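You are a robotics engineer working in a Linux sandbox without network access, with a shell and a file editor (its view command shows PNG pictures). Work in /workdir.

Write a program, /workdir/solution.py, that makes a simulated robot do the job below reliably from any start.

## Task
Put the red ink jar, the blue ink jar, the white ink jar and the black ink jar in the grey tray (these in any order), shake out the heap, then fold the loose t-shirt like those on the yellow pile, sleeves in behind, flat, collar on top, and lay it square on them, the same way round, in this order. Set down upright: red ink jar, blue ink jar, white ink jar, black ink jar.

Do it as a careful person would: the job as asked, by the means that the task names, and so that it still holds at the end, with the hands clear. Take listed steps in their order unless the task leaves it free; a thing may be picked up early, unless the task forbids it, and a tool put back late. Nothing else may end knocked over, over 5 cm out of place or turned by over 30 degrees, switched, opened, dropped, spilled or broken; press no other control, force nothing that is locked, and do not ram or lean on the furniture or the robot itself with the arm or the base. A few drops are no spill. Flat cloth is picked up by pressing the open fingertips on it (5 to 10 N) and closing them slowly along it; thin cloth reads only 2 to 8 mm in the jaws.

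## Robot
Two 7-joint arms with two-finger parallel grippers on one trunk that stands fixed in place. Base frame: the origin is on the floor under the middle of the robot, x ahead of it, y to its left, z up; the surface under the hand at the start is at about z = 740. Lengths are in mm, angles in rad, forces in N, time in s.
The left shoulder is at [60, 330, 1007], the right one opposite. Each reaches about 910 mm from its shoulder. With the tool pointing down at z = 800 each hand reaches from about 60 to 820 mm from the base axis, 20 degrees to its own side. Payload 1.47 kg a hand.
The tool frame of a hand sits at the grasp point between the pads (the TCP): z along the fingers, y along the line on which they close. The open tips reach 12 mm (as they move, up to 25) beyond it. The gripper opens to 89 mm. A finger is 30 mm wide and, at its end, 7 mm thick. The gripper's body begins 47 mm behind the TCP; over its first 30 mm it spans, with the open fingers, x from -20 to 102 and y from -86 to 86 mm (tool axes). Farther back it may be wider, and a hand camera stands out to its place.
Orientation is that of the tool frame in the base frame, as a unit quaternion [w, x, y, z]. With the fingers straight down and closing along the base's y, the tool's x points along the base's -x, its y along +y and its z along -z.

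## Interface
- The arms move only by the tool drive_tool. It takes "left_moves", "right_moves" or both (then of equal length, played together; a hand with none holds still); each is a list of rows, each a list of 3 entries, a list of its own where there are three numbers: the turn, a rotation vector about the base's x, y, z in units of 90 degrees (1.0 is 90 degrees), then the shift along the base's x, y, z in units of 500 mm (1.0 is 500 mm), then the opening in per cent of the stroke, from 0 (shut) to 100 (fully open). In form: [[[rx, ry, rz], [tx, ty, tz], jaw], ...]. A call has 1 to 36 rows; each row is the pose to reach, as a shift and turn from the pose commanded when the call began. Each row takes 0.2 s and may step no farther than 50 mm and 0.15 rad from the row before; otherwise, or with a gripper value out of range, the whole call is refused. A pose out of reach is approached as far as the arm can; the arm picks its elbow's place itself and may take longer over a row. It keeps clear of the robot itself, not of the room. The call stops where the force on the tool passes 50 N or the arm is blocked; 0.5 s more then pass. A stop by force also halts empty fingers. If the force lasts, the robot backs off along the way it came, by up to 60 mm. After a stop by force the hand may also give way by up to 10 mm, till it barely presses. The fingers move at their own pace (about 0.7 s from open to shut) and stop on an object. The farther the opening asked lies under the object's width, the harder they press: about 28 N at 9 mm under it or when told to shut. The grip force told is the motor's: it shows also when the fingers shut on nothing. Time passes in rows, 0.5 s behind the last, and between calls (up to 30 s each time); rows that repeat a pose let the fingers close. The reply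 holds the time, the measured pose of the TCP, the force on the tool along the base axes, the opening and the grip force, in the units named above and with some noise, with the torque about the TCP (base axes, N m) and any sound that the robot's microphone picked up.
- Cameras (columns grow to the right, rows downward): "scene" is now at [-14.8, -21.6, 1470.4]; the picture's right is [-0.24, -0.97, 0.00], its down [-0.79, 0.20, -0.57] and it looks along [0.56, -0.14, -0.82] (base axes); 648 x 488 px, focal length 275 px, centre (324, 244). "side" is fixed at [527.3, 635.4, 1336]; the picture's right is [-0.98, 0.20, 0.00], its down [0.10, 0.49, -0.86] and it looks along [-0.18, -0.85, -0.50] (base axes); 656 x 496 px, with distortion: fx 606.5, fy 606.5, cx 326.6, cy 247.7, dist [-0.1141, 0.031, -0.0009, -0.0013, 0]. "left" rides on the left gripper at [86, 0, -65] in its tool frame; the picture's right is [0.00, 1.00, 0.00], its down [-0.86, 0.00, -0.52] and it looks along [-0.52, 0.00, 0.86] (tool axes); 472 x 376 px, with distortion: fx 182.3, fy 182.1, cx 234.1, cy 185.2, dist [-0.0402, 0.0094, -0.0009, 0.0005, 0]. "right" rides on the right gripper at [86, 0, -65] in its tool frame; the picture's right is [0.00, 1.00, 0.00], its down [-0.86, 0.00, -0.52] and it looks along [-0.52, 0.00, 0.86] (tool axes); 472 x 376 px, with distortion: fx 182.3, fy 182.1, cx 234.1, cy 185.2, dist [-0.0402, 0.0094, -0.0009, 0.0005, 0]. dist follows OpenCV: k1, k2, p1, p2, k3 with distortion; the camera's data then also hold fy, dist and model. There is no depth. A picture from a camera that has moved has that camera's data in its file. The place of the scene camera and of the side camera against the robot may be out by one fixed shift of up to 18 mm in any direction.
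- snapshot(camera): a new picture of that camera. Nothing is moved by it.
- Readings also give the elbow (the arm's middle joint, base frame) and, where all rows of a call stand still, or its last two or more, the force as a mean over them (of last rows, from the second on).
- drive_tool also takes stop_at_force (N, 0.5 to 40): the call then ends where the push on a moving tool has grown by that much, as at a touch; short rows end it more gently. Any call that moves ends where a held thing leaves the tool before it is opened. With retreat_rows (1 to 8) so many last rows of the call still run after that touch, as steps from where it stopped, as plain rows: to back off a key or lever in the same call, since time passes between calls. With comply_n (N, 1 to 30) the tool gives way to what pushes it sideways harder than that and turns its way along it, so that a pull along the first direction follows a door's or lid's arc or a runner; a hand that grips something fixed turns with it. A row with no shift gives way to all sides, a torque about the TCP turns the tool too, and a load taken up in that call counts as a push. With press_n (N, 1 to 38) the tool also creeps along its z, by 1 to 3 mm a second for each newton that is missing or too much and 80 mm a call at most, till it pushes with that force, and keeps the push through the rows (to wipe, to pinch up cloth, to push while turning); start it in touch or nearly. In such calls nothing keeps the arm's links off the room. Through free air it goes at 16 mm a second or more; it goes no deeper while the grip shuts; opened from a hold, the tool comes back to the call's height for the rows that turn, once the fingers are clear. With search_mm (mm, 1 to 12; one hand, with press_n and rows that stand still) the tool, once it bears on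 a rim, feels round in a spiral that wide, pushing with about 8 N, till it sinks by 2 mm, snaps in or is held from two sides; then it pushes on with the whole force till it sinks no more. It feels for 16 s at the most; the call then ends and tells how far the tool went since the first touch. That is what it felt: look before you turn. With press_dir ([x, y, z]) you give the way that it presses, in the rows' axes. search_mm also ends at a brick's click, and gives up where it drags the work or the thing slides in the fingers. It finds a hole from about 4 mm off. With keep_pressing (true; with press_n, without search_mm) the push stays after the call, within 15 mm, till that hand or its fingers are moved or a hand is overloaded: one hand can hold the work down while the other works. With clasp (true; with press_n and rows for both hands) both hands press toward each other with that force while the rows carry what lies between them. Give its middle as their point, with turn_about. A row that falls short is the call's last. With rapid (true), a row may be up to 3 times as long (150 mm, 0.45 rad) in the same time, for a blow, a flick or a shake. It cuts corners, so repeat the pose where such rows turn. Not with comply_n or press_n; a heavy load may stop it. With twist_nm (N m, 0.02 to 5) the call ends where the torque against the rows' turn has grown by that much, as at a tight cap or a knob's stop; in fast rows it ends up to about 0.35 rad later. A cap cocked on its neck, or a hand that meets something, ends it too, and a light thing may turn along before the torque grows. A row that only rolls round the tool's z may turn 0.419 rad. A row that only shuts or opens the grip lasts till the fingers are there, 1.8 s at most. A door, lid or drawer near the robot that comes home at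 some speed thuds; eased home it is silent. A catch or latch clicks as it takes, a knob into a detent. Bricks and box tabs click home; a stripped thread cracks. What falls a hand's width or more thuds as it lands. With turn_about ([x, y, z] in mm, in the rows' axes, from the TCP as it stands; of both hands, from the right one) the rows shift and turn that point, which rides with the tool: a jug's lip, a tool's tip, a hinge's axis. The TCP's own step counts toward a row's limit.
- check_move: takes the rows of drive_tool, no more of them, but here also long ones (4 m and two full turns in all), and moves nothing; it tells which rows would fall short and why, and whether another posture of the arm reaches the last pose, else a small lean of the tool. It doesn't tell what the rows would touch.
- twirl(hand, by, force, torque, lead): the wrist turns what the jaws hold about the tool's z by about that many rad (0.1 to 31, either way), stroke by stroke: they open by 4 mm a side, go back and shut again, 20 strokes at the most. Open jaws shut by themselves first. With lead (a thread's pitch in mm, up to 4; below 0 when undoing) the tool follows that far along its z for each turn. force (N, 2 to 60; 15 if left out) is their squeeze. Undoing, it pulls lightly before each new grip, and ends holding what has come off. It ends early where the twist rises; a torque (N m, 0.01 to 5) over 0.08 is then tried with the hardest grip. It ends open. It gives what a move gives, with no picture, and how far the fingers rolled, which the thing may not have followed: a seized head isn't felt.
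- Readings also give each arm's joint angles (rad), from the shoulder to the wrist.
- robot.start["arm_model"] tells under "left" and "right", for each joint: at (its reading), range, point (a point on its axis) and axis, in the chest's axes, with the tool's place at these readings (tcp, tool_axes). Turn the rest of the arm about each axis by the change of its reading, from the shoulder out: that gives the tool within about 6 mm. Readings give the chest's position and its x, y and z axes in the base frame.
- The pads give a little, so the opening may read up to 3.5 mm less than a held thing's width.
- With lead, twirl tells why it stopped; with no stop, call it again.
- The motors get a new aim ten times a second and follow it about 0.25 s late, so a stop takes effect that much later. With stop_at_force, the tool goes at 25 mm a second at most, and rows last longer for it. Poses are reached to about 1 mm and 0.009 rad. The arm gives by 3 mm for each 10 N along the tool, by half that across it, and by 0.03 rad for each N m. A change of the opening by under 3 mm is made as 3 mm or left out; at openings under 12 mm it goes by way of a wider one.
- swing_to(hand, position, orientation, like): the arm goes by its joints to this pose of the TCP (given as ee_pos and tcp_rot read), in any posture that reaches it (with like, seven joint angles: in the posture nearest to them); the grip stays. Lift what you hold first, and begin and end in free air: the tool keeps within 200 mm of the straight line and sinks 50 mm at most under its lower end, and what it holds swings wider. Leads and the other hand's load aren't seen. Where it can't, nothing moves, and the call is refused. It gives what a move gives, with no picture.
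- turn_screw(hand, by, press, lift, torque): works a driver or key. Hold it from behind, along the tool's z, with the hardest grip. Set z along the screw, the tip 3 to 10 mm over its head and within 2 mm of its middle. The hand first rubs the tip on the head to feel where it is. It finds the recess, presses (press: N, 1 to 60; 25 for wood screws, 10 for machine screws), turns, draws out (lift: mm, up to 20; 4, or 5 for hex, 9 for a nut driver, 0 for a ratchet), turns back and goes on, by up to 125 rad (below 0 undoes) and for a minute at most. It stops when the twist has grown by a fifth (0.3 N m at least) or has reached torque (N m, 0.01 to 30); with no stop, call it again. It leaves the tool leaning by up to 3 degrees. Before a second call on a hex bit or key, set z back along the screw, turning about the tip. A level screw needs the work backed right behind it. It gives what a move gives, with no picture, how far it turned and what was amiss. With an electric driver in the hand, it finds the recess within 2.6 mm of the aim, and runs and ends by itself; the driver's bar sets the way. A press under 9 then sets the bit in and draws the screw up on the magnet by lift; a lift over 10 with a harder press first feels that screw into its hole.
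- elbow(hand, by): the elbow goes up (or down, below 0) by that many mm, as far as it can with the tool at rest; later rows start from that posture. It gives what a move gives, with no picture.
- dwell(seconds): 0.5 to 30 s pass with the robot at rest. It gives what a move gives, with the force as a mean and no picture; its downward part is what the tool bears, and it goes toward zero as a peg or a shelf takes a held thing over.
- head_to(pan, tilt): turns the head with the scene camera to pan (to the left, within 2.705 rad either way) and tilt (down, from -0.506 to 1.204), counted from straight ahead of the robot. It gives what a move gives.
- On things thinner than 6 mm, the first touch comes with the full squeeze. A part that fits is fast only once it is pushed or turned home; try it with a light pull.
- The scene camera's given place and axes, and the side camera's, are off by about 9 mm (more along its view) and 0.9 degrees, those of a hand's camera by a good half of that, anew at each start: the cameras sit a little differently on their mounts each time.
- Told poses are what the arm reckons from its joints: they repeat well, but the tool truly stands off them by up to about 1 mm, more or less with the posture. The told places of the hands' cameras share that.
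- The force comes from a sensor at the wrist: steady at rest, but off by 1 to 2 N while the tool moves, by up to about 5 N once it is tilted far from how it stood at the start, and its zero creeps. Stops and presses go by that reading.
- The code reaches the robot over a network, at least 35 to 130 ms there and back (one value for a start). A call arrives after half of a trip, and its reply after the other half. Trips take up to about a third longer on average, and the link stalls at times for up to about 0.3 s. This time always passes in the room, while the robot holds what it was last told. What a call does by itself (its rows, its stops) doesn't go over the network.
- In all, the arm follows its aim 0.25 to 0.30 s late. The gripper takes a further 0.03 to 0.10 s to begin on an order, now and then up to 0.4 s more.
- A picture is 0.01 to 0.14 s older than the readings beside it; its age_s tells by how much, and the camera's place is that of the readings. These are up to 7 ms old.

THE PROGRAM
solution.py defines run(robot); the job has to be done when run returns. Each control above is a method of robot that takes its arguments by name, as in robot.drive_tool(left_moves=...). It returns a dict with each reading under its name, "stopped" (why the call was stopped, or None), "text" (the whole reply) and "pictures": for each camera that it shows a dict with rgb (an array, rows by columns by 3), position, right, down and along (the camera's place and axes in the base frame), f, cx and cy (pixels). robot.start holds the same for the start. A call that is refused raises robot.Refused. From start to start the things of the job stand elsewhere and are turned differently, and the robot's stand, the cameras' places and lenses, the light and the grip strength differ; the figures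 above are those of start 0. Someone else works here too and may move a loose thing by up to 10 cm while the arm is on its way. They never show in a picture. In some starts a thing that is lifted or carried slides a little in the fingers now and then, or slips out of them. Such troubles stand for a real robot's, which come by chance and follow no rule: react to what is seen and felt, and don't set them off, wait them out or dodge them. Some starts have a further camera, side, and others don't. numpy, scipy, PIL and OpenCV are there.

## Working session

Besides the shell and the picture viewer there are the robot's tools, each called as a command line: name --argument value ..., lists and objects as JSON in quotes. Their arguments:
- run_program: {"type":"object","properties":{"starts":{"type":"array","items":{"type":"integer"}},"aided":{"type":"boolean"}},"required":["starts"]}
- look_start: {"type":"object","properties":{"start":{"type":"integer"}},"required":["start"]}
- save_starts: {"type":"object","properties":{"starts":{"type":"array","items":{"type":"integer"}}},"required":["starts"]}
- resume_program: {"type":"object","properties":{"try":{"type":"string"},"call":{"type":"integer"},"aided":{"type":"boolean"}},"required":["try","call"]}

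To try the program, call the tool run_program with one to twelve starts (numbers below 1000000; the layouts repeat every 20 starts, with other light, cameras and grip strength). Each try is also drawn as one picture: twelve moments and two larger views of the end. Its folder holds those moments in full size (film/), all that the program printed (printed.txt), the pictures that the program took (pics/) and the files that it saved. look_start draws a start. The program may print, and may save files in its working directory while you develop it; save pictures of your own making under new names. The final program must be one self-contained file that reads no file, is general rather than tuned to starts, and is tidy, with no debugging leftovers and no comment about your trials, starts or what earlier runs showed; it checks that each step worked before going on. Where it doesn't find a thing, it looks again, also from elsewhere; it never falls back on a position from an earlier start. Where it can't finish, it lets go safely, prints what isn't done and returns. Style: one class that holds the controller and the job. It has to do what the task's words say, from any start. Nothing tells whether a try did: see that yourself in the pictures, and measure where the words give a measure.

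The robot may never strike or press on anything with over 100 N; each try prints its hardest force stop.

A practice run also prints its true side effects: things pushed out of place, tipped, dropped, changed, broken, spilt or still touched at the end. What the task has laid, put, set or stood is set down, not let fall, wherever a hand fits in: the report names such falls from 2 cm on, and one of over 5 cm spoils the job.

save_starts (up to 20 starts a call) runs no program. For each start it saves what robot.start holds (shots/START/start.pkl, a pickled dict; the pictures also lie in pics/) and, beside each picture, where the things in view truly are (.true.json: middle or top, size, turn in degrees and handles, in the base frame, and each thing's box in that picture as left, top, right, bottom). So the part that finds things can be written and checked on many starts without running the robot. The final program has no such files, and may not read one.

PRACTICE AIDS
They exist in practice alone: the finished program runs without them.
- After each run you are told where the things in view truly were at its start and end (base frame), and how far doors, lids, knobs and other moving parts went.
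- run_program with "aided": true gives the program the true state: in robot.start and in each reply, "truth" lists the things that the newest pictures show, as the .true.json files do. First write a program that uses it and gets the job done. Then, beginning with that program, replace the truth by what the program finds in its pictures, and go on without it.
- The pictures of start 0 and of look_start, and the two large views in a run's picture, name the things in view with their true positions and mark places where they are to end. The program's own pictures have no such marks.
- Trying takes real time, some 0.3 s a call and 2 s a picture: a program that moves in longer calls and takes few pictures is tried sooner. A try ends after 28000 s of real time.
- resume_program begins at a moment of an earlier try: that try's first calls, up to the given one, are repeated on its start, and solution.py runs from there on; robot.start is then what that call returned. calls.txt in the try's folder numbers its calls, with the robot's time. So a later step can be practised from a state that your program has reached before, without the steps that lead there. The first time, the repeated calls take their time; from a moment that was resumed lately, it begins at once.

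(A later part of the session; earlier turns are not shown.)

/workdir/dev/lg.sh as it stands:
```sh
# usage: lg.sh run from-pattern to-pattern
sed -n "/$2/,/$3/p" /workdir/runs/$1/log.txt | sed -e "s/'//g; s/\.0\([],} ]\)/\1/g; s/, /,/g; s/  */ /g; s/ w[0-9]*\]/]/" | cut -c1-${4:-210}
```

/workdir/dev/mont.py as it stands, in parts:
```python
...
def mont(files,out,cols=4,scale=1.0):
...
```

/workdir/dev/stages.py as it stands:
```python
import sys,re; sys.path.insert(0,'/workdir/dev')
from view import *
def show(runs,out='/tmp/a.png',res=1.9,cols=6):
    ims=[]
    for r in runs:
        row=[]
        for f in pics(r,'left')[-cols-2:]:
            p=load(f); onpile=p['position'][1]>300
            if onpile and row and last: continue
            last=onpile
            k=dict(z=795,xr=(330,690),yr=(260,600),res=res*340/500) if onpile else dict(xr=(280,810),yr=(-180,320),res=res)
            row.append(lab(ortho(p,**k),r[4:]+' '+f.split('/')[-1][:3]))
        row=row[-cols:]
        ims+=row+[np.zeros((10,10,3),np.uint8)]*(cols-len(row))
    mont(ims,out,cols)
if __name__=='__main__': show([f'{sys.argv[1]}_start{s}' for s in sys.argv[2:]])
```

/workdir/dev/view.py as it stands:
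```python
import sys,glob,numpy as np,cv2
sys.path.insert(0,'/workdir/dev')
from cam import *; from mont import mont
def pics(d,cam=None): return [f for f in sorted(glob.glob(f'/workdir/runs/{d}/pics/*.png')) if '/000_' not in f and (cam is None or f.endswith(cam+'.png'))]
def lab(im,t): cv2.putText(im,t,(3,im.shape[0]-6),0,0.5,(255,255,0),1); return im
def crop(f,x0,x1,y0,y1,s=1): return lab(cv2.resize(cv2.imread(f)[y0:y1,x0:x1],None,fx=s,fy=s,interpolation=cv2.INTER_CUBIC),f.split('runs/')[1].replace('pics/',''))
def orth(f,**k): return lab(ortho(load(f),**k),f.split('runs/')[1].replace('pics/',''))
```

View /tmp/a.png

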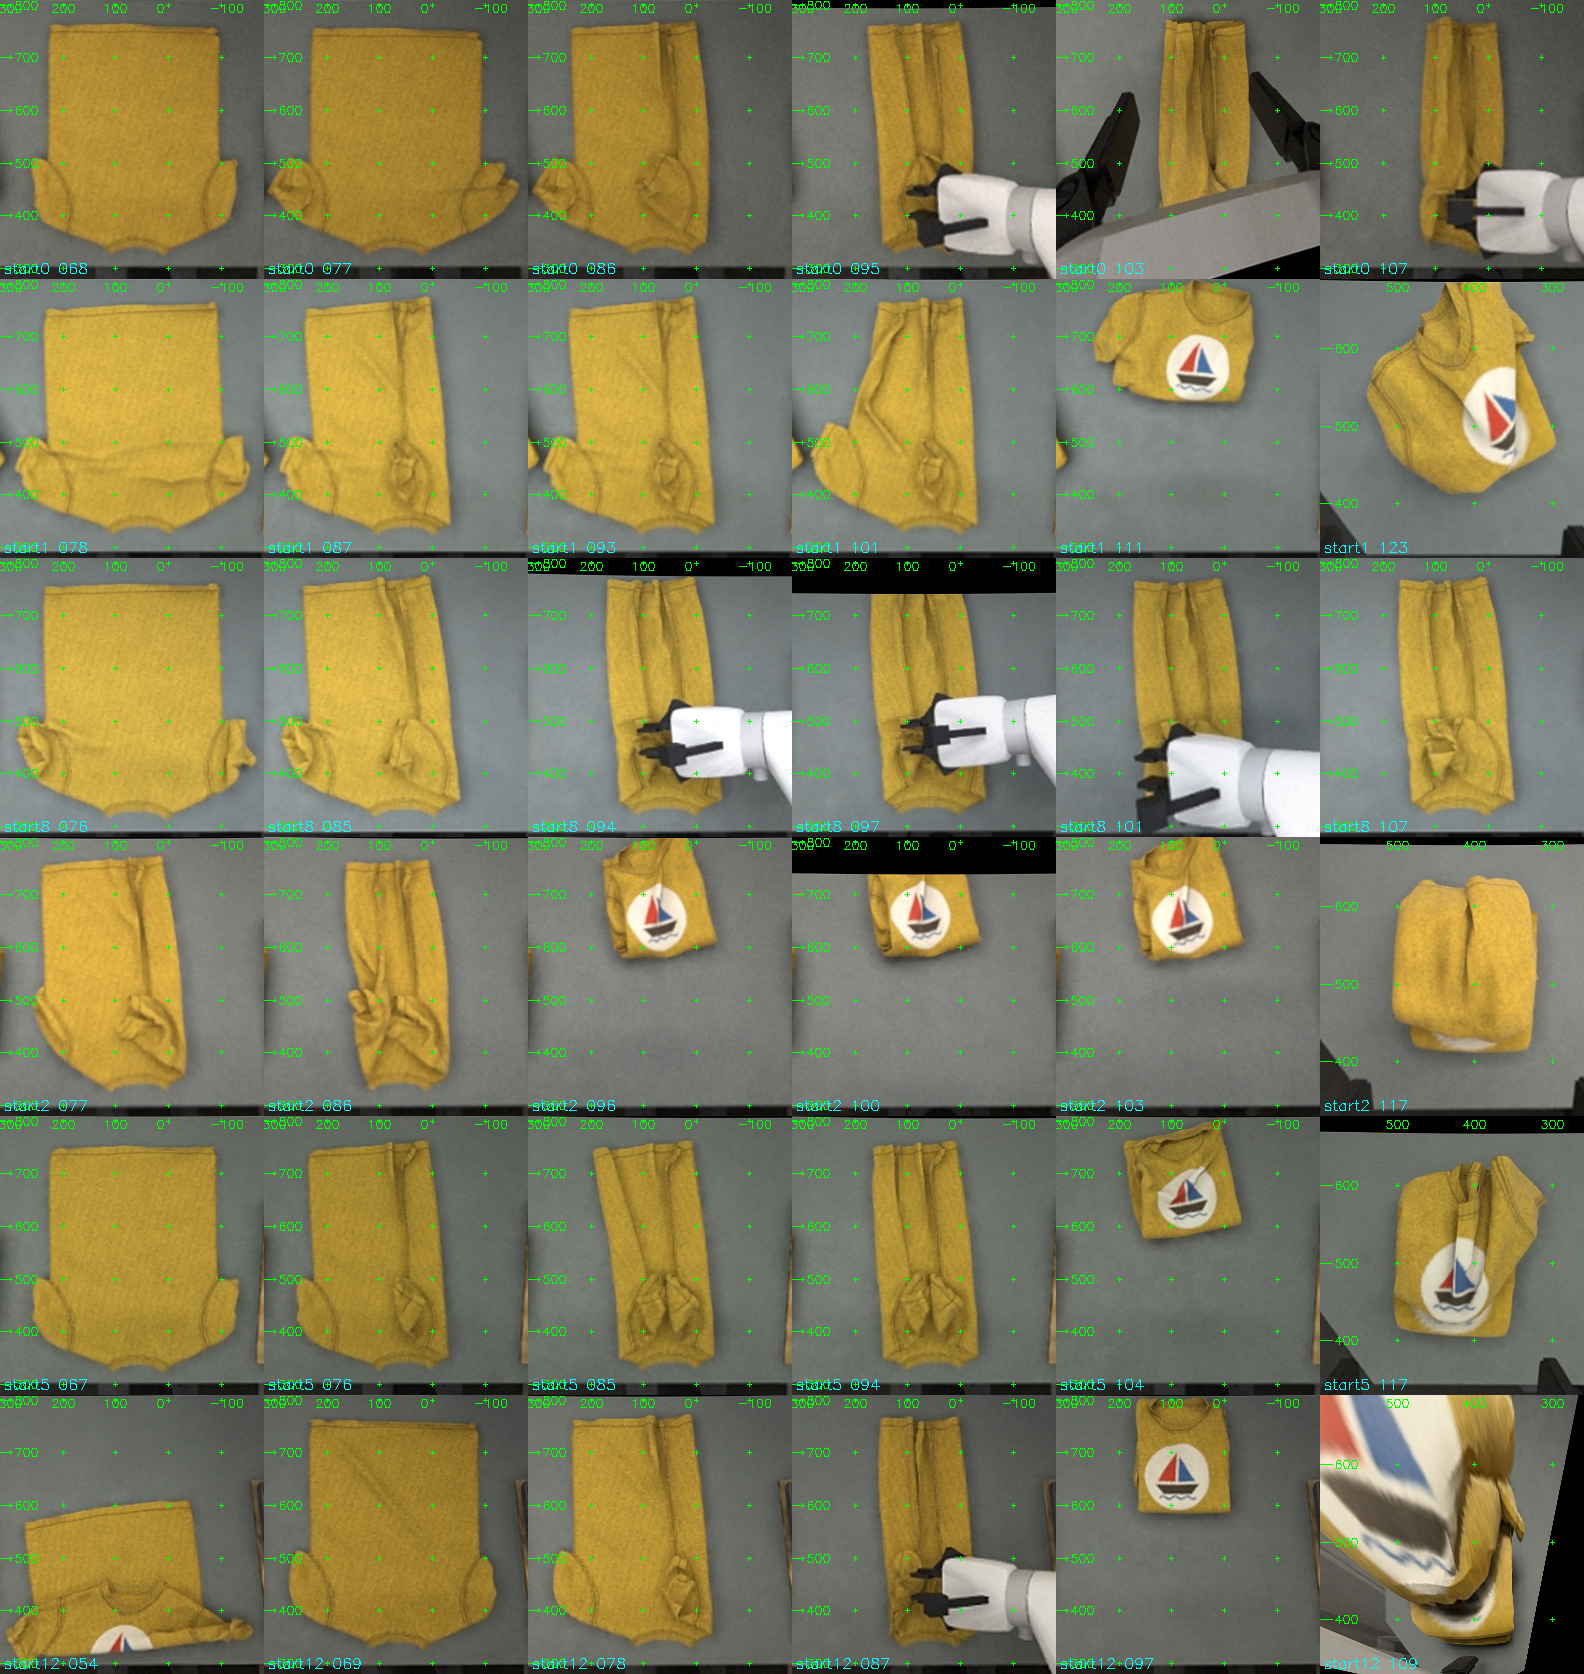

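```bash
cd /workdir && for s in 12 5; do echo "== $s"; grep -a "calib\|\] pile" runs/009_start$s/log.txt | cut -c1-330; sh dev/lg.sh 009_start$s "\] flat" "zzzz" 250 | grep -v "pinch<.* o\(3[56]\|4[345]\|50\)" | sed 's/time_s:.*//' ; done
```

```text
== 12
[36.7 w77]   calib left 5 780.0 [ 5.8200e+00 -1.6000e-01 -7.8000e+00  2.5000e-01  3.0000e-02 -3.3000e-01
[39.7 w83] pile True [ 5.82 -0.16 -7.8   0.25  0.03 -0.33] {'area': 35124.8, 'centre': [508.1, 438.7], 'ahead': [1.0, 0.022], 'width': 176.8, 'length': 207.1, 'top': 780.0} {'centre': [517.0, 444.0, 750.0], 'size': [189.0, 229.0, 21.0], 'yaw': -90.0, 'tilt': 0, 'foot_top_z': [738.0, 762.0]}
[84.5] flat {half: 160.5,origin: [759.2,67],along: [-1,-0.003],length: 428.4} {centre: [539,68,745],corners: [[389,-105,748],[756,-90,749],[767,227,746],[416,258,743]],top_z: 770,own_corners: [[767,227,746],[756,-90,749],[457,-90,746],[450,237,748]],
[84.5] ends [[161,18],[184,310]]
[89.8] pinch<carry_over ok | L [731,-76,770,180,24,0] F[0.6,-1,3.4] o2.8 g27.5 | R [453,-101,770,180,1,0] F[0,-2,9.2] o2.8 g28 
[92.2] carry_over<fold_side ok | L [731,36,774,180,24,-25] F[1.2,-0.5,1.3] o2.8 g27.9 | R [450,55,775,180,0,-25] F[-0.1,-0.5,-0.1] o2.8 g28.6 
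[93.8] let_go<carry_over ok | L [731,64,844,180,24,-25] F[1,-0.5,0.8] o29.7 g0 | R [450,84,845,180,0,-25] F[-0.2,-0.4,0.3] o30 g0 
[96.5] side -1 True {half: 160.5,origin: [767.2,69.4],along: [-1,-0.018],length: 428.4} {centre: [543,93,746],corners: [[415,257,743],[353,-29,745],[773,1,746],[766,232,746]],top_z: 771,own_corners: [[766,232,746],[762,56,758],[463,18,764],[450,237,7
[96.5] ends [[160,18],[194,305]]
[101.1] pinch<carry_over ok | L [747,212,768,181,0,0] F[-0.7,0.1,4.3] o3.1 g28.3 | R [461,238,773,271,0,29] F[0.5,0.2,5.7] o6.4 g7.9 
[103.3] carry_over<fold_side ok | L [744,111,774,181,12,11] F[-0.6,-0.2,1.8] o2.8 g28 | R [462,83,782,271,-1,53] F[1.5,1.4,0.7] o6.4 g7.6 
[104.8] let_go<carry_over SHORT | L [742,87,790,182,11,11] F[0.8,1.2,-5.4] o30 g0 want [744,80,843,181,12,10] | R [463,57,807,271,0,53] F[-0.7,0.3,0.1] o29.7 g0.1 want [462,55,851,271,-1,53] stopped in row 4 (right hand): the arm was blocked; the com
[105.8] look_from<look_at_shirt SHORT | L [735,95,780,181,9,13] F[-0.9,3.3,-6.1] o42 g0 want [478,68,1189,180,11,0] | R [463,60,821,271,-1,54] F[-1,1.5,0.5] o29.7 g0.1 want [430,-250,999,180,0,0] stopped in row 2 (right hand): the arm was blocked; th
[108.6] look_from<look_at_shirt SHORT | L [487,57,1225,180,14,-2] F[0.3,-0.4,0.2] o88.8 g0.1 want [478,68,1189,180,11,0] 
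[108.6] strip [-72,-78,-84,-89,-88,-30,-43] [75,80,81,77,72,67,65]
[108.6] side 1 True {half: 78.8,spread: 123.1,origin: [763.2,72.8],along: [-0.998,-0.062],length: 425.9} {centre: [543,62,748],corners: [[332,106,742],[355,-32,745],[769,-4,745],[768,144,742]],top_z: 785,own_corners: [[766,83,758],[759,51,758],[463,1
[114.2] pinch<fold_in_half ok | L [362,102,767,274,0,0] F[-0.7,-0.5,4.2] o2.5 g27.8 | R [367,-6,768,93,0,0] F[1,0.1,5.2] o2 g16.9 
[118] fold_in_half<run ok | L [754,127,779,274,25,1] F[0,-0.4,3] o2.5 g28.5 | R [764,17,777,93,25,1] F[-0.3,0.1,1.9] o2 g16.9 
[120] let_go<fold_in_half ok | L [785,129,847,274,25,1] F[0.6,-0.2,0.1] o35.3 g0 | R [795,18,846,93,25,1] F[0,0.1,0.2] o35.3 g0.1 
[123.2] half True {centre: [695.4,72.3],ahead: [1,-0.007],width: 170.5,length: 210.5} {centre: [682,74,755],corners: [[591,153,764],[588,-14,757],[783,-5,751],[797,150,770]],top_z: 779,own_corners: [[784,83,756],[774,48,756],[645,28,754],[642,156,767
[127.4] pinch<lay_on_pile ok | L [612,73,773,90,0,0] F[-1.6,-0.5,5.5] o5.3 g27.6 
[132] lay_on_pile<run ok | L [606,441,1024,91,15,1] F[0.1,-0.4,-0.3] o3.9 g27.7 
[132] hang {centre: [616,448,887],corners: [[568,497,857],[562,382,857],[688,387,818],[684,510,815]],top_z: 1010,own_corners: [[631,459,790],[560,429,783],[641,373,768],[613,519,897]],lies_open: 0.13,neck: [637,456,797]}
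[135.2] lay_on_pile<run ok | L [404,435,805,92,55,1] F[2.5,-0.8,3.4] o3.6 g27.7 
[136.7] lay_on_pile<run SHORT | L [375,435,812,92,55,2] F[1.8,-0.6,0.9] o17.6 g0.1 want [352,435,852,91,55,1] 
[137.5] look_from<folded_shirt SHORT | L [375,435,812,92,55,2] F[1.7,-0.6,0.7] o17.6 g0.1 want [462,439,988,180,12,0] | R [430,-251,999,180,0,0] F[0,-0.2,-0.2] o35.3 g0.2 want [430,-250,999,180,0,0] 
[139] look_from<folded_shirt SHORT | L [375,435,812,92,55,2] F[1.6,-0.6,0.8] o88.5 g0.1 want [462,439,988,180,12,0] 
[140] look_from<folded_shirt SHORT | L [375,435,812,92,55,2] F[1.7,-0.4,1] o88.5 g0.1 want [417,479,988,180,12,0] | R [430,-251,999,180,0,0] F[0,-0.2,0] o35.3 g0.1 want [430,-250,999,180,0,0] 
[140.8] look_from<folded_shirt SHORT | L [375,435,812,92,55,2] F[1.8,-0.5,0.9] o88.5 g0 want [417,479,988,180,12,0] 
[141.9] look_from<folded_shirt SHORT | L [375,435,812,92,55,2] F[1.8,-0.6,1.1] o88.5 g0 want [507,399,988,180,12,0] | R [430,-251,999,180,0,0] F[0,-0.1,0.1] o35.3 g0.1 want [430,-250,999,180,0,0] 
[142.7] look_from<folded_shirt SHORT | L [375,435,812,92,55,2] F[1.9,-0.5,0.7] o88.5 g0.1 want [507,399,988,180,12,0] 
[142.7] laid True None {centre: [527,440,802],corners: [[429,415,798],[627,350,773],[617,506,805],[432,507,795]],top_z: 836,own_corners: [[615,454,801],[559,428,784],[634,367,749],[525,518,795]],lies_open: 0.22,neck: [623,439,803]} {centre: [517,444,
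[143.8] park<run SHORT | L [375,435,812,92,55,2] F[1.8,-0.6,1] o88.5 g0 want [430,340,999,180,0,0] | R [430,-251,999,180,0,0] F[0.1,-0.1,0.1] o35.3 g0 want [430,-250,999,180,0,0] 
[144.7] look_from<run SHORT | L [375,435,812,92,55,2] F[1.8,-0.6,0.9] o88.5 g0.1 want [430,340,999,180,0,0] | R [430,-251,999,180,0,0] F[0.2,-0.3,0] o35.3 g0 want [466,175,822,260,8,50] 
[148.9] park<run SHORT | L [375,435,812,92,55,2] F[1.6,-0.7,0.9] o88.5 g0 want [430,340,999,180,0,0] | R [465,175,860,260,8,50] F[0.1,0.6,0.2] o88.8 g0 want [430,-250,999,180,0,0] 
== 5
[36.5 w66]   calib left 5 779.9 [ 4.4500e+00  1.1400e+00 -1.7760e+01  3.2000e-01  3.1000e-01 -1.0000e-02
[39.2 w72] pile True [ 4.450e+00  1.140e+00 -1.776e+01  3.200e-01  3.100e-01 -1.000e-02] {'area': 34911.0, 'centre': [505.9, 422.6], 'ahead': [0.996, -0.094], 'width': 176.6, 'length': 205.6, 'top': 779.9} {'centre': [513.0, 421.0, 750.0], 'size': [189.0, 229.0, 21.0], 'yaw': -97.0, 'tilt': 0, 'foot_top_z': [738.0, 762.0]}
[82.1] flat {half: 161.3,origin: [754,67.7],along: [-1,-0.009],length: 429.5} {centre: [532,64,744],corners: [[385,237,747],[387,-109,743],[756,-90,755],[754,221,742]],top_z: 770,own_corners: [[754,221,742],[756,-90,755],[449,-93,741],[449,237,747]],
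[82.1] ends [[162,18],[195,280]]
[86.7] pinch<carry_over ok | L [728,-75,770,180,22,0] F[0.2,-0.5,2.9] o2 g21.4 | R [478,-114,769,180,0,0] F[-0.8,-0.8,6.6] o4 g21.2 
[89.6] carry_over<fold_side ok | L [726,36,774,180,22,-24] F[-0.3,-0.2,0.9] o2 g20.8 | R [475,65,776,180,1,-25] F[0.2,-0.2,0.4] o4 g20.9 
[91.7] let_go<carry_over ok | L [727,67,842,180,22,-24] F[-0.2,-0.3,0.3] o30 g0 | R [474,94,845,180,1,-25] F[0,-0.2,0.2] o30 g0 
[95.8] side -1 True {half: 161.3,origin: [760.5,78.9],along: [-0.999,-0.051],length: 429.5} {centre: [535,96,746],corners: [[384,236,747],[351,-33,750],[769,6,745],[750,234,742]],top_z: 777,own_corners: [[750,234,742],[751,39,763],[452,16,759],[449,2
[95.8] ends [[160,18],[190,298]]
[99.3] pinch<carry_over ok | L [456,236,769,183,0,0] F[-0.6,0.6,9.9] o4.5 g21.1 
[101.8] carry_over<fold_side ok | L [463,69,777,183,-1,25] F[0.2,0.2,0.4] o4 g20.9 
[103.3] let_go<carry_over ok | L [464,40,847,183,-1,25] F[0.5,-0.3,-0.2] o30 g0.1 
[109.8] pinch<carry_over ok | L [738,176,770,183,0,0] F[-0.8,0.7,7.3] o4 g20.7 
[111.9] carry_over<fold_side ok | L [733,158,773,183,13,26] F[-0.1,-0.3,0.9] o3.5 g21 
[114.1] let_go<carry_over ok | L [733,128,841,183,13,26] F[0,-0.3,0] o29.5 g0 
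[118.1] strip [-74,-80,-86,-89,-91,-94,-92] [85,91,91,91,89,88,87]
[118.1] side 1 True {half: 89.4,spread: 24,origin: [760.9,85.5],along: [-0.997,-0.079],length: 427.6} {centre: [537,68,747],corners: [[348,147,749],[352,-37,749],[768,5,743],[754,166,751]],top_z: 777,own_corners: [[756,133,748],[750,38,763],[446,-2,7
[122.8] pinch<fold_in_half ok | L [365,120,768,274,0,0] F[0.7,0.3,7.8] o2 g20.8 | R [369,-13,768,94,0,0] F[0.1,-0.2,4.2] o4.8 g2.2 
[126.3] fold_in_half<run ok | L [741,151,777,274,25,2] F[0.1,-0.6,1.5] o2 g20.9 | R [760,18,778,94,25,2] F[0.2,0.7,2.7] o2 g20.8 
[127.8] let_go<fold_in_half ok | L [772,153,847,274,25,2] F[0.1,-0.2,0.1] o34.8 g0.1 | R [791,21,848,94,25,2] F[0.8,0.3,0.2] o35.2 g0.1 
[132.6] half True {centre: [687.9,80.8],ahead: [0.984,0.181],width: 191.8,length: 196.9} {centre: [682,77,754],corners: [[580,152,767],[610,-33,756],[807,11,766],[760,192,742]],top_z: 785,own_corners: [[769,155,748],[773,57,749],[693,16,749],[603,136
[137] pinch<lay_on_pile ok | L [618,68,771,100,1,0] F[-1.1,-0.3,4.6] o4.8 g6.2 
[140.9] lay_on_pile<run ok | L [597,415,1005,85,15,-1] F[0.2,-0.3,-0.1] o4.5 g5.1 
[140.9] hang {centre: [608,401,868],corners: [[523,399,854],[553,312,830],[681,367,786],[646,483,844]],top_z: 994,own_corners: [[618,364,772],[603,341,767],[598,309,749],[584,483,904]],lies_open: 0.14,neck: [661,382,789]}
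[143.9] lay_on_pile<run ok | L [419,432,807,84,40,-4] F[0.8,-0.2,1.7] o4.8 g6.5 
[145.8] lay_on_pile<run ok | L [360,437,855,84,40,-4] F[-0.1,-0.1,0.8] o18.8 g0 
[156] laid True None {centre: [537,406,799],corners: [[422,414,795],[595,279,745],[640,415,795],[461,508,796]],top_z: 835,own_corners: [[613,360,780],[599,338,772],[601,304,741],[515,487,782]],lies_open: 0.24,neck: [632,390,813]} {centre: [513,421,75
[158] park<run ok | L [429,342,1000,180,0,0] F[0.5,-0.4,0.2] o88.8 g0.1 | R [431,-252,1000,180,0,0] F[0.2,-0.2,-0.2] o35.2 g0.1 
[162.8] park<run ok | L [429,342,1000,180,0,0] F[0.2,-0.1,0.1] o88.8 g0.1 | R [431,-251,1001,180,0,0] F[0.1,-0.4,-0.2] o88.8 g0 
```

```bash
cd /workdir && python - <<'E'
import sys; sys.path.insert(0,'dev')
from view import *
ims=[]
for s in (12,5,2,4,6,7,11,1):
    S=pics(f'009_start{s}','scene'); R=pics(f'009_start{s}','right')
    ims+=[crop(S[-2],0,260,130,380,1.25),crop(S[-1],0,260,180,380,1.25)]
mont(ims,'/tmp/a.png',4)
E
```

```text
(no output)
```

View /tmp/a.png

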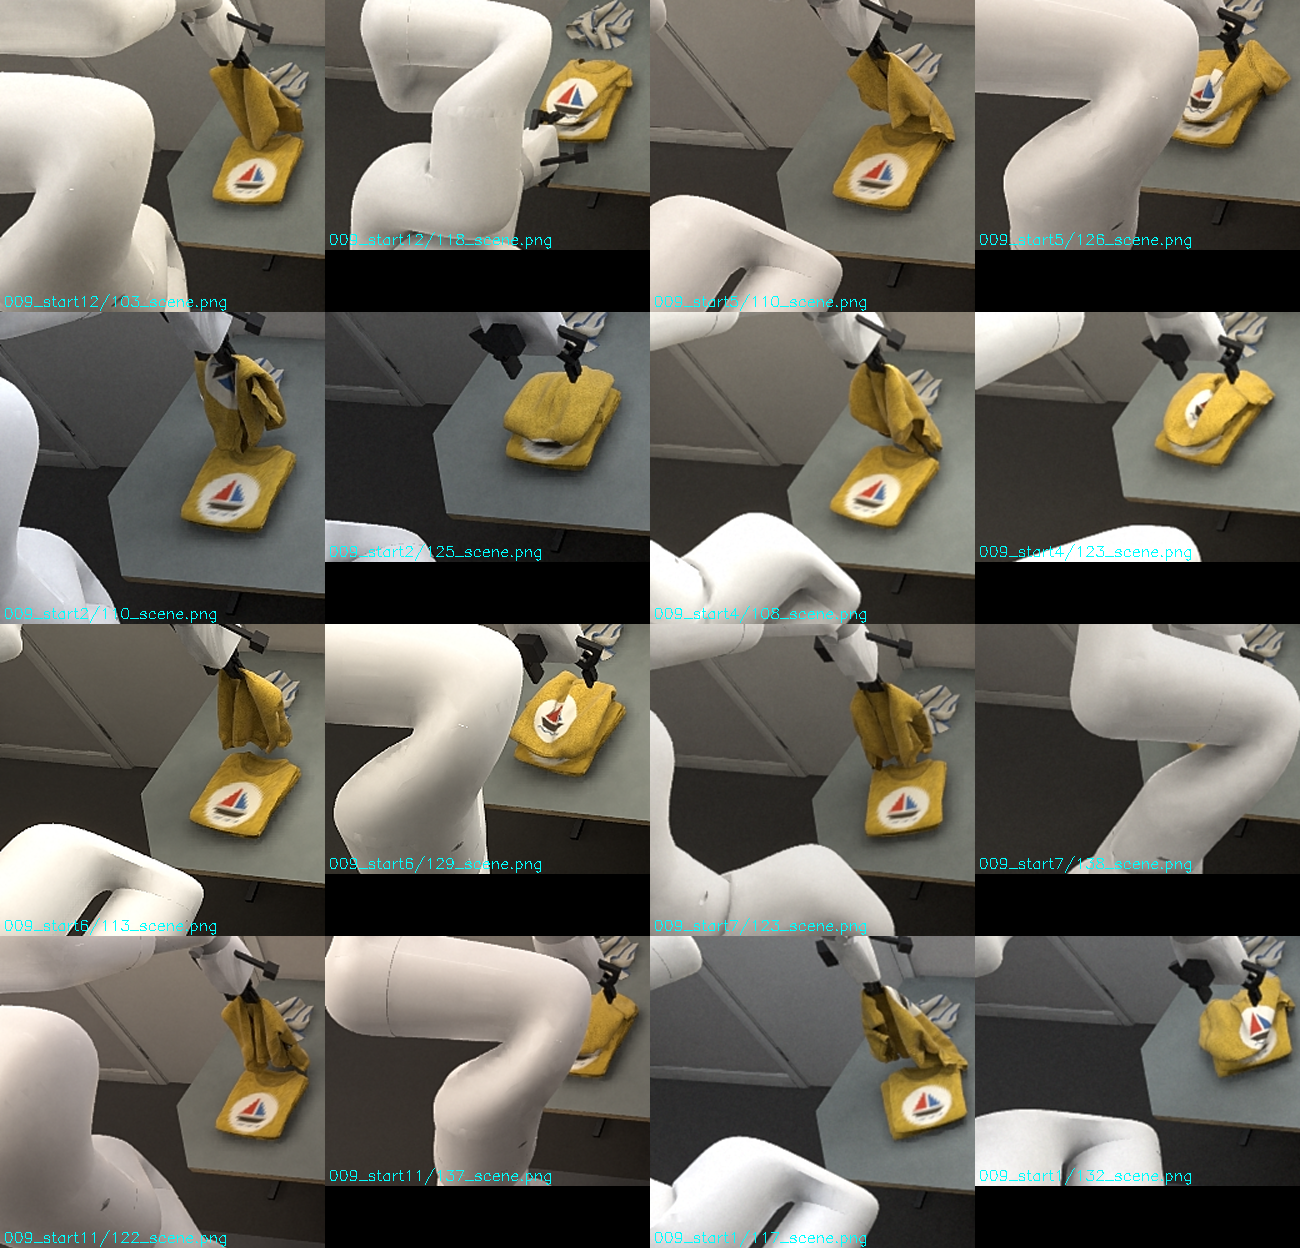

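```bash
cd /workdir && python dev/stages.py 009 4 6 7 11; grep -a "calib" -A1 runs/009_start{0,1,2,4,6,7,8,11}/log.txt | grep -a calib -A1 | grep -av "^--" | tr -d '\n' | sed 's/runs/\nruns/g' | grep -a "calib\|pile" | cut -c1-200 | sed 's/e+00//g;s/  */ /g' | head -20
```

```text
runs/009_start0/log.txt:[38.6 w72] calib left 5 780.0 [-2.8400 2.3400 -7.0700 5.5000e-01 -4.0000e-01 1.8000e-01
runs/009_start1/log.txt:[36.5 w67] calib left 5 780.8 [ 3.2500 -5.5000e-01 3.3500 8.0000e-02 1.6000e-01 -5.0000e-02
runs/009_start2/log.txt:[36.7 w68] calib left 5 780.4 [ 2.5000e-01 1.4500 -3.6100 3.3000e-01 -8.0000e-02 -2.5000e-01
runs/009_start4/log.txt:[33.8 w71] calib left 5 780.3 [ 2.1000e-01 4.2200 -1.1830e+01 1.5000e-01 4.6000e-01 6.1000e-01
runs/009_start6/log.txt:[34.2 w64] calib left 5 779.7 [ 2.2500 3.5000e-01 1.3700 4.1000e-01 5.0000e-02 -7.0000e-02
runs/009_start7/log.txt:[34.9 w64] calib left 5 779.8 [ 2.7000e-01 4.8500 -4.2900 2.4000e-01 9.0000e-02 4.0000e-01
runs/009_start8/log.txt:[34.3 w74] calib left 5 780.4 [-2.7000e-01 -1.1500 7.8600 -0.0000 -8.0000e-02 4.0000e-02
runs/009_start11/log.txt:[47.3 w97] calib left 4 780.9 [ 2.3200 2.4500 -8.4500 3.8000e-01 -7.0000e-02 -2.4000e-01
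```

View /tmp/a.png

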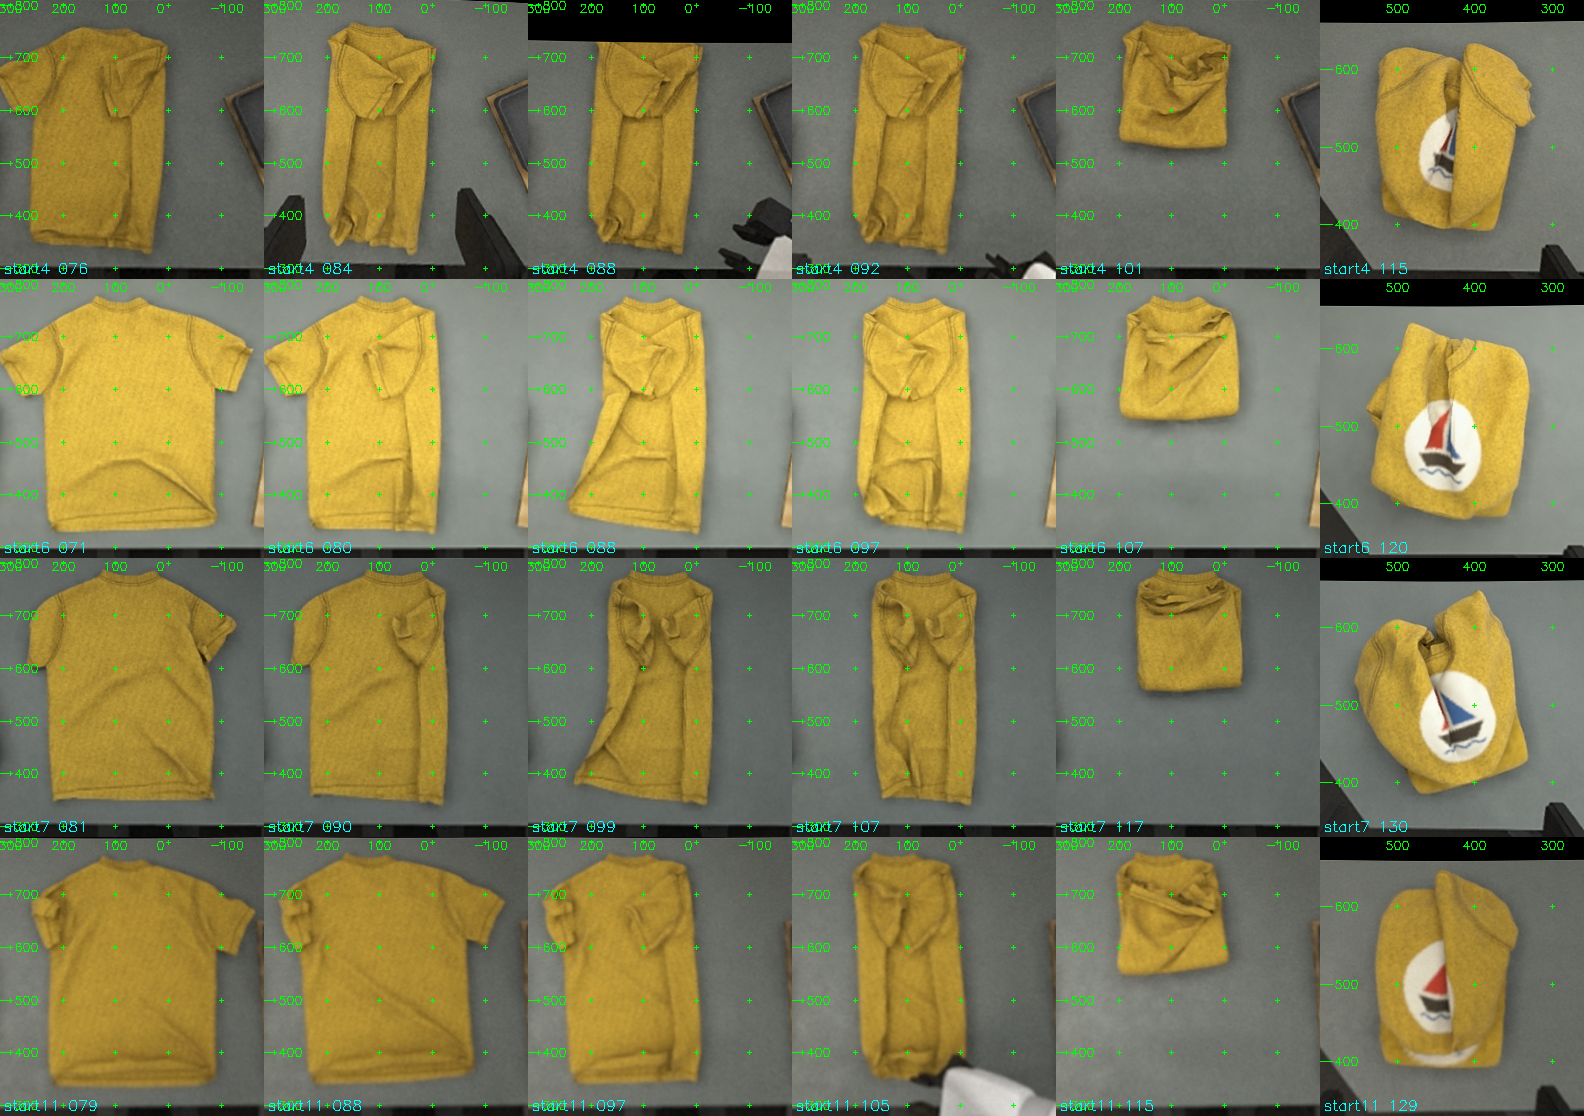

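```bash
cd /workdir && sh dev/lg.sh 009_start0 "\] side -1" "zzzz" 230 | sed 's/time_s:.*//' | head -16; ls runs/009_start0/film; python - <<'E'
import sys; sys.path.insert(0,'dev')
from view import *
F=sorted(glob.glob('runs/009_start0/film/*')); S=pics('009_start0','side')
mont([F[-1],F[-3],S[-1]],'/tmp/a.png',3,0.8)
E
cat dev/kin.py | head -40
```

```text
[110.1] side -1 True {half: 161.3,origin: [757.5,78.6],along: [-0.999,-0.038],length: 431.5} {centre: [532,102,745],corners: [[403,273,747],[343,-18,751],[764,4,747],[750,241,742]],top_z: 769,own_corners: [[750,241,742],[738,55,75
[110.1] ends [[160,18],[238,305]]
[112.9] pinch<carry_over ok | L [734,239,778,182,0,0] F[-0.2,-0.1,-0.2] o36.4 g0.1 | R [445,284,782,272,-1,28] F[-0.6,-0.3,-0.4] o36.4 g0.1 
[114.8] pinch<carry_over ok | L [735,220,767,182,0,0] F[-0.8,0.1,4.8] o2.9 g28 | R [445,284,770,272,-1,28] F[-1,-0.7,2.5] o3.6 g12.6 
[117.1] carry_over<fold_side SHORT | L [734,124,782,182,7,10] F[-0.4,-0.9,-1.3] o2.9 g27.8 want [734,117,772,182,8,10] | R [453,59,809,272,-1,51] F[-0.3,-0.3,-1.4] o2.9 g28.1 want [454,43,781,272,-2,53] stopped in row 8 (right han
[118] let_go<carry_over SHORT | L [734,120,785,182,7,10] F[0.3,-0.4,0.8] o29.9 g0.2 want [735,95,852,182,7,10] | R [446,64,815,274,-3,51] F[-0.8,-0.2,-1.1] o29.9 g0 want [454,30,879,272,-1,51] stopped in row 2 (right hand): the ar
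[119] look_from<look_at_shirt SHORT | L [724,119,783,182,5,10] F[-1.9,-1.8,-6] o42.5 g0.1 want [478,68,1189,180,11,0] | R [439,70,828,275,-4,51] F[-3,1.1,0.7] o29.9 g0.1 want [430,-250,999,180,0,0] stopped in row 2 (right hand): t
[121.9] look_from<look_at_shirt SHORT | L [476,66,1175,180,10,-1] F[-0.4,-0.3,-0.3] o88.9 g0 want [478,68,1189,180,11,0] 
[121.9] side 1 False {half: 161.3,origin: [763.4,17.1],along: [-0.995,-0.098],length: 431.5} {centre: [535,72,748],corners: [[342,148,748],[344,-16,750],[763,3,746],[752,178,742]],top_z: 785,own_corners: [[757,126,755],[737,54,756
[121.9] ends [[160,18],[160,315]]
[124.3] pinch<carry_over ok | L [731,174,778,186,0,0] F[0.1,0,-0.2] o36 g0.1 | R [438,124,780,275,-2,28] F[-0.3,-0.4,-0.6] o33.1 g0.1 
[126.7] pinch<carry_over ok | L [733,156,769,186,0,0] F[-1.6,-0.4,5.1] o3.6 g27.6 | R [439,125,772,275,-2,28] F[-2.2,-1.1,9] o6.8 g4.2 
[129.6] carry_over<fold_side SHORT | L [734,71,796,186,13,10] F[0,-0.3,-0.4] o3.6 g28 want [734,54,774,186,17,12] | R [445,66,796,275,-4,48] F[-0.4,-0.7,-1.1] o3.2 g28.3 want [445,40,781,276,-5,53] stopped in row 8 (right hand): t
[132] let_go<carry_over SHORT | L [736,56,802,186,13,10] F[0.1,-0.3,-0.6] o29.5 g0 want [737,42,866,186,13,10] | R [438,71,805,277,-5,49] F[-0.6,-0.8,-1.3] o30.2 g0.2 want [448,38,866,275,-4,48] stopped in row 4 (right hand): the 
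[133.2] look_from<look_at_shirt SHORT | L [695,64,813,185,7,9] F[-1.4,0.1,-7.1] o53.6 g0.1 want [478,68,1189,180,11,0] | R [429,55,876,270,-5,45] F[-2.1,-0.2,-1] o30.2 g0.1 want [430,-250,999,180,0,0] stopped in row 3 (right hand)
[134.1] look_from<look_at_shirt SHORT | L [708,61,874,185,12,8] F[0.3,1.6,-7.4] o88.6 g0 want [478,68,1189,180,11,0] stopped in row 2 (right hand): the arm was blocked (forearm on something outside); the commanded pose is now the 
00_0s.png
01_12s.png
02_25s.png
03_43s.png
04_55s.png
05_68s.png
06_75s.png
07_82s.png
08_94s.png
09_115s.png
10_130s.png
11_139s.png
import numpy as np, pickle
from scipy.spatial.transform import Rotation as Rot
from scipy.optimize import least_squares
from base0 import tool
S=pickle.load(open('/workdir/shots/0/start.pkl','rb'))
CH=np.array([0,0,1007.])
def rod(a,t):
    K=np.array([[0,-a[2],a[1]],[a[2],0,-a[0]],[-a[1],a[0],0]]); return np.eye(3)+np.sin(t)*K+(1-np.cos(t))*K@K
def fk(h,q,full=False):
    m=S['arm_model'][h]; R=np.eye(3); t=np.zeros(3); P=[];A=[]
    for i in range(7):
        a=np.array(m['axis'][i]); a=a/np.linalg.norm(a); p=np.array(m['point'][i])
        P.append(R@p+t+CH); A.append(R@a)
        Ri=rod(a,q[i]-m['at'][i]); t=t+R@(p-Ri@p); R=R@Ri
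    pos=R@np.array(m['tcp'])+t+CH; M=R@np.array(m['tool_axes']).T
    return (pos,M,np.array(P),np.array(A)) if full else (pos,M)
def ik(h,pos,rot,q0,it=60):
    q=np.array(q0,float); rg=np.array(S['arm_model'][h]['range']); T=rot.as_matrix()
    for _ in range(it):
        p,M,P,A=fk(h,q,True)
        e=np.r_[(pos-p)/300, Rot.from_matrix(T@M.T).as_rotvec()]
        if np.linalg.norm(e)<1e-3: break
        J=np.r_[np.cross(A,p-P).T/300, A.T]
        dq=J.T@np.linalg.solve(J@J.T+0.003*np.eye(6),e)
        q=np.clip(q+dq*min(1,0.4/np.abs(dq).max()),rg[:,0],rg[:,1])
    return q,np.linalg.norm(e[:3])*300,np.linalg.norm(e[3:])
if __name__=='__main__':
    print(fk('left',[1.621, -0.401, -1.738, 2.122, -0.475, 1.004, -3.002]))
    for h in ('left','right'):
        q=[0,0,0,1.3,0,1.3,0]; print(h,fk(h,q,True)[:3])
    for pitch,z in ((0,755),(20,755),(35,755),(0,1000),(0,1100),(45,1200),(45,1300),(60,1400),(90,1400),(90,1500)):
        out=[]
        for y in (-300,-200,-100,0,100,200,300,500):
            az=np.degrees(np.arctan2(y-330,500)); q=[-np.radians(az),0,0,1.3,0,1.3,0]; best=None
            for x in range(300,950,20):
                az=np.degrees(np.arctan2(y-330,x-60))
                q2,ep,er=ik('left',np.array([x,y,z]),tool(az,-pitch)*Rot.from_euler('z',np.pi),q)
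                if ep<2 and er<0.01: best=x; q=q2
            out.append((y,best))
        print(pitch,z,out)
```

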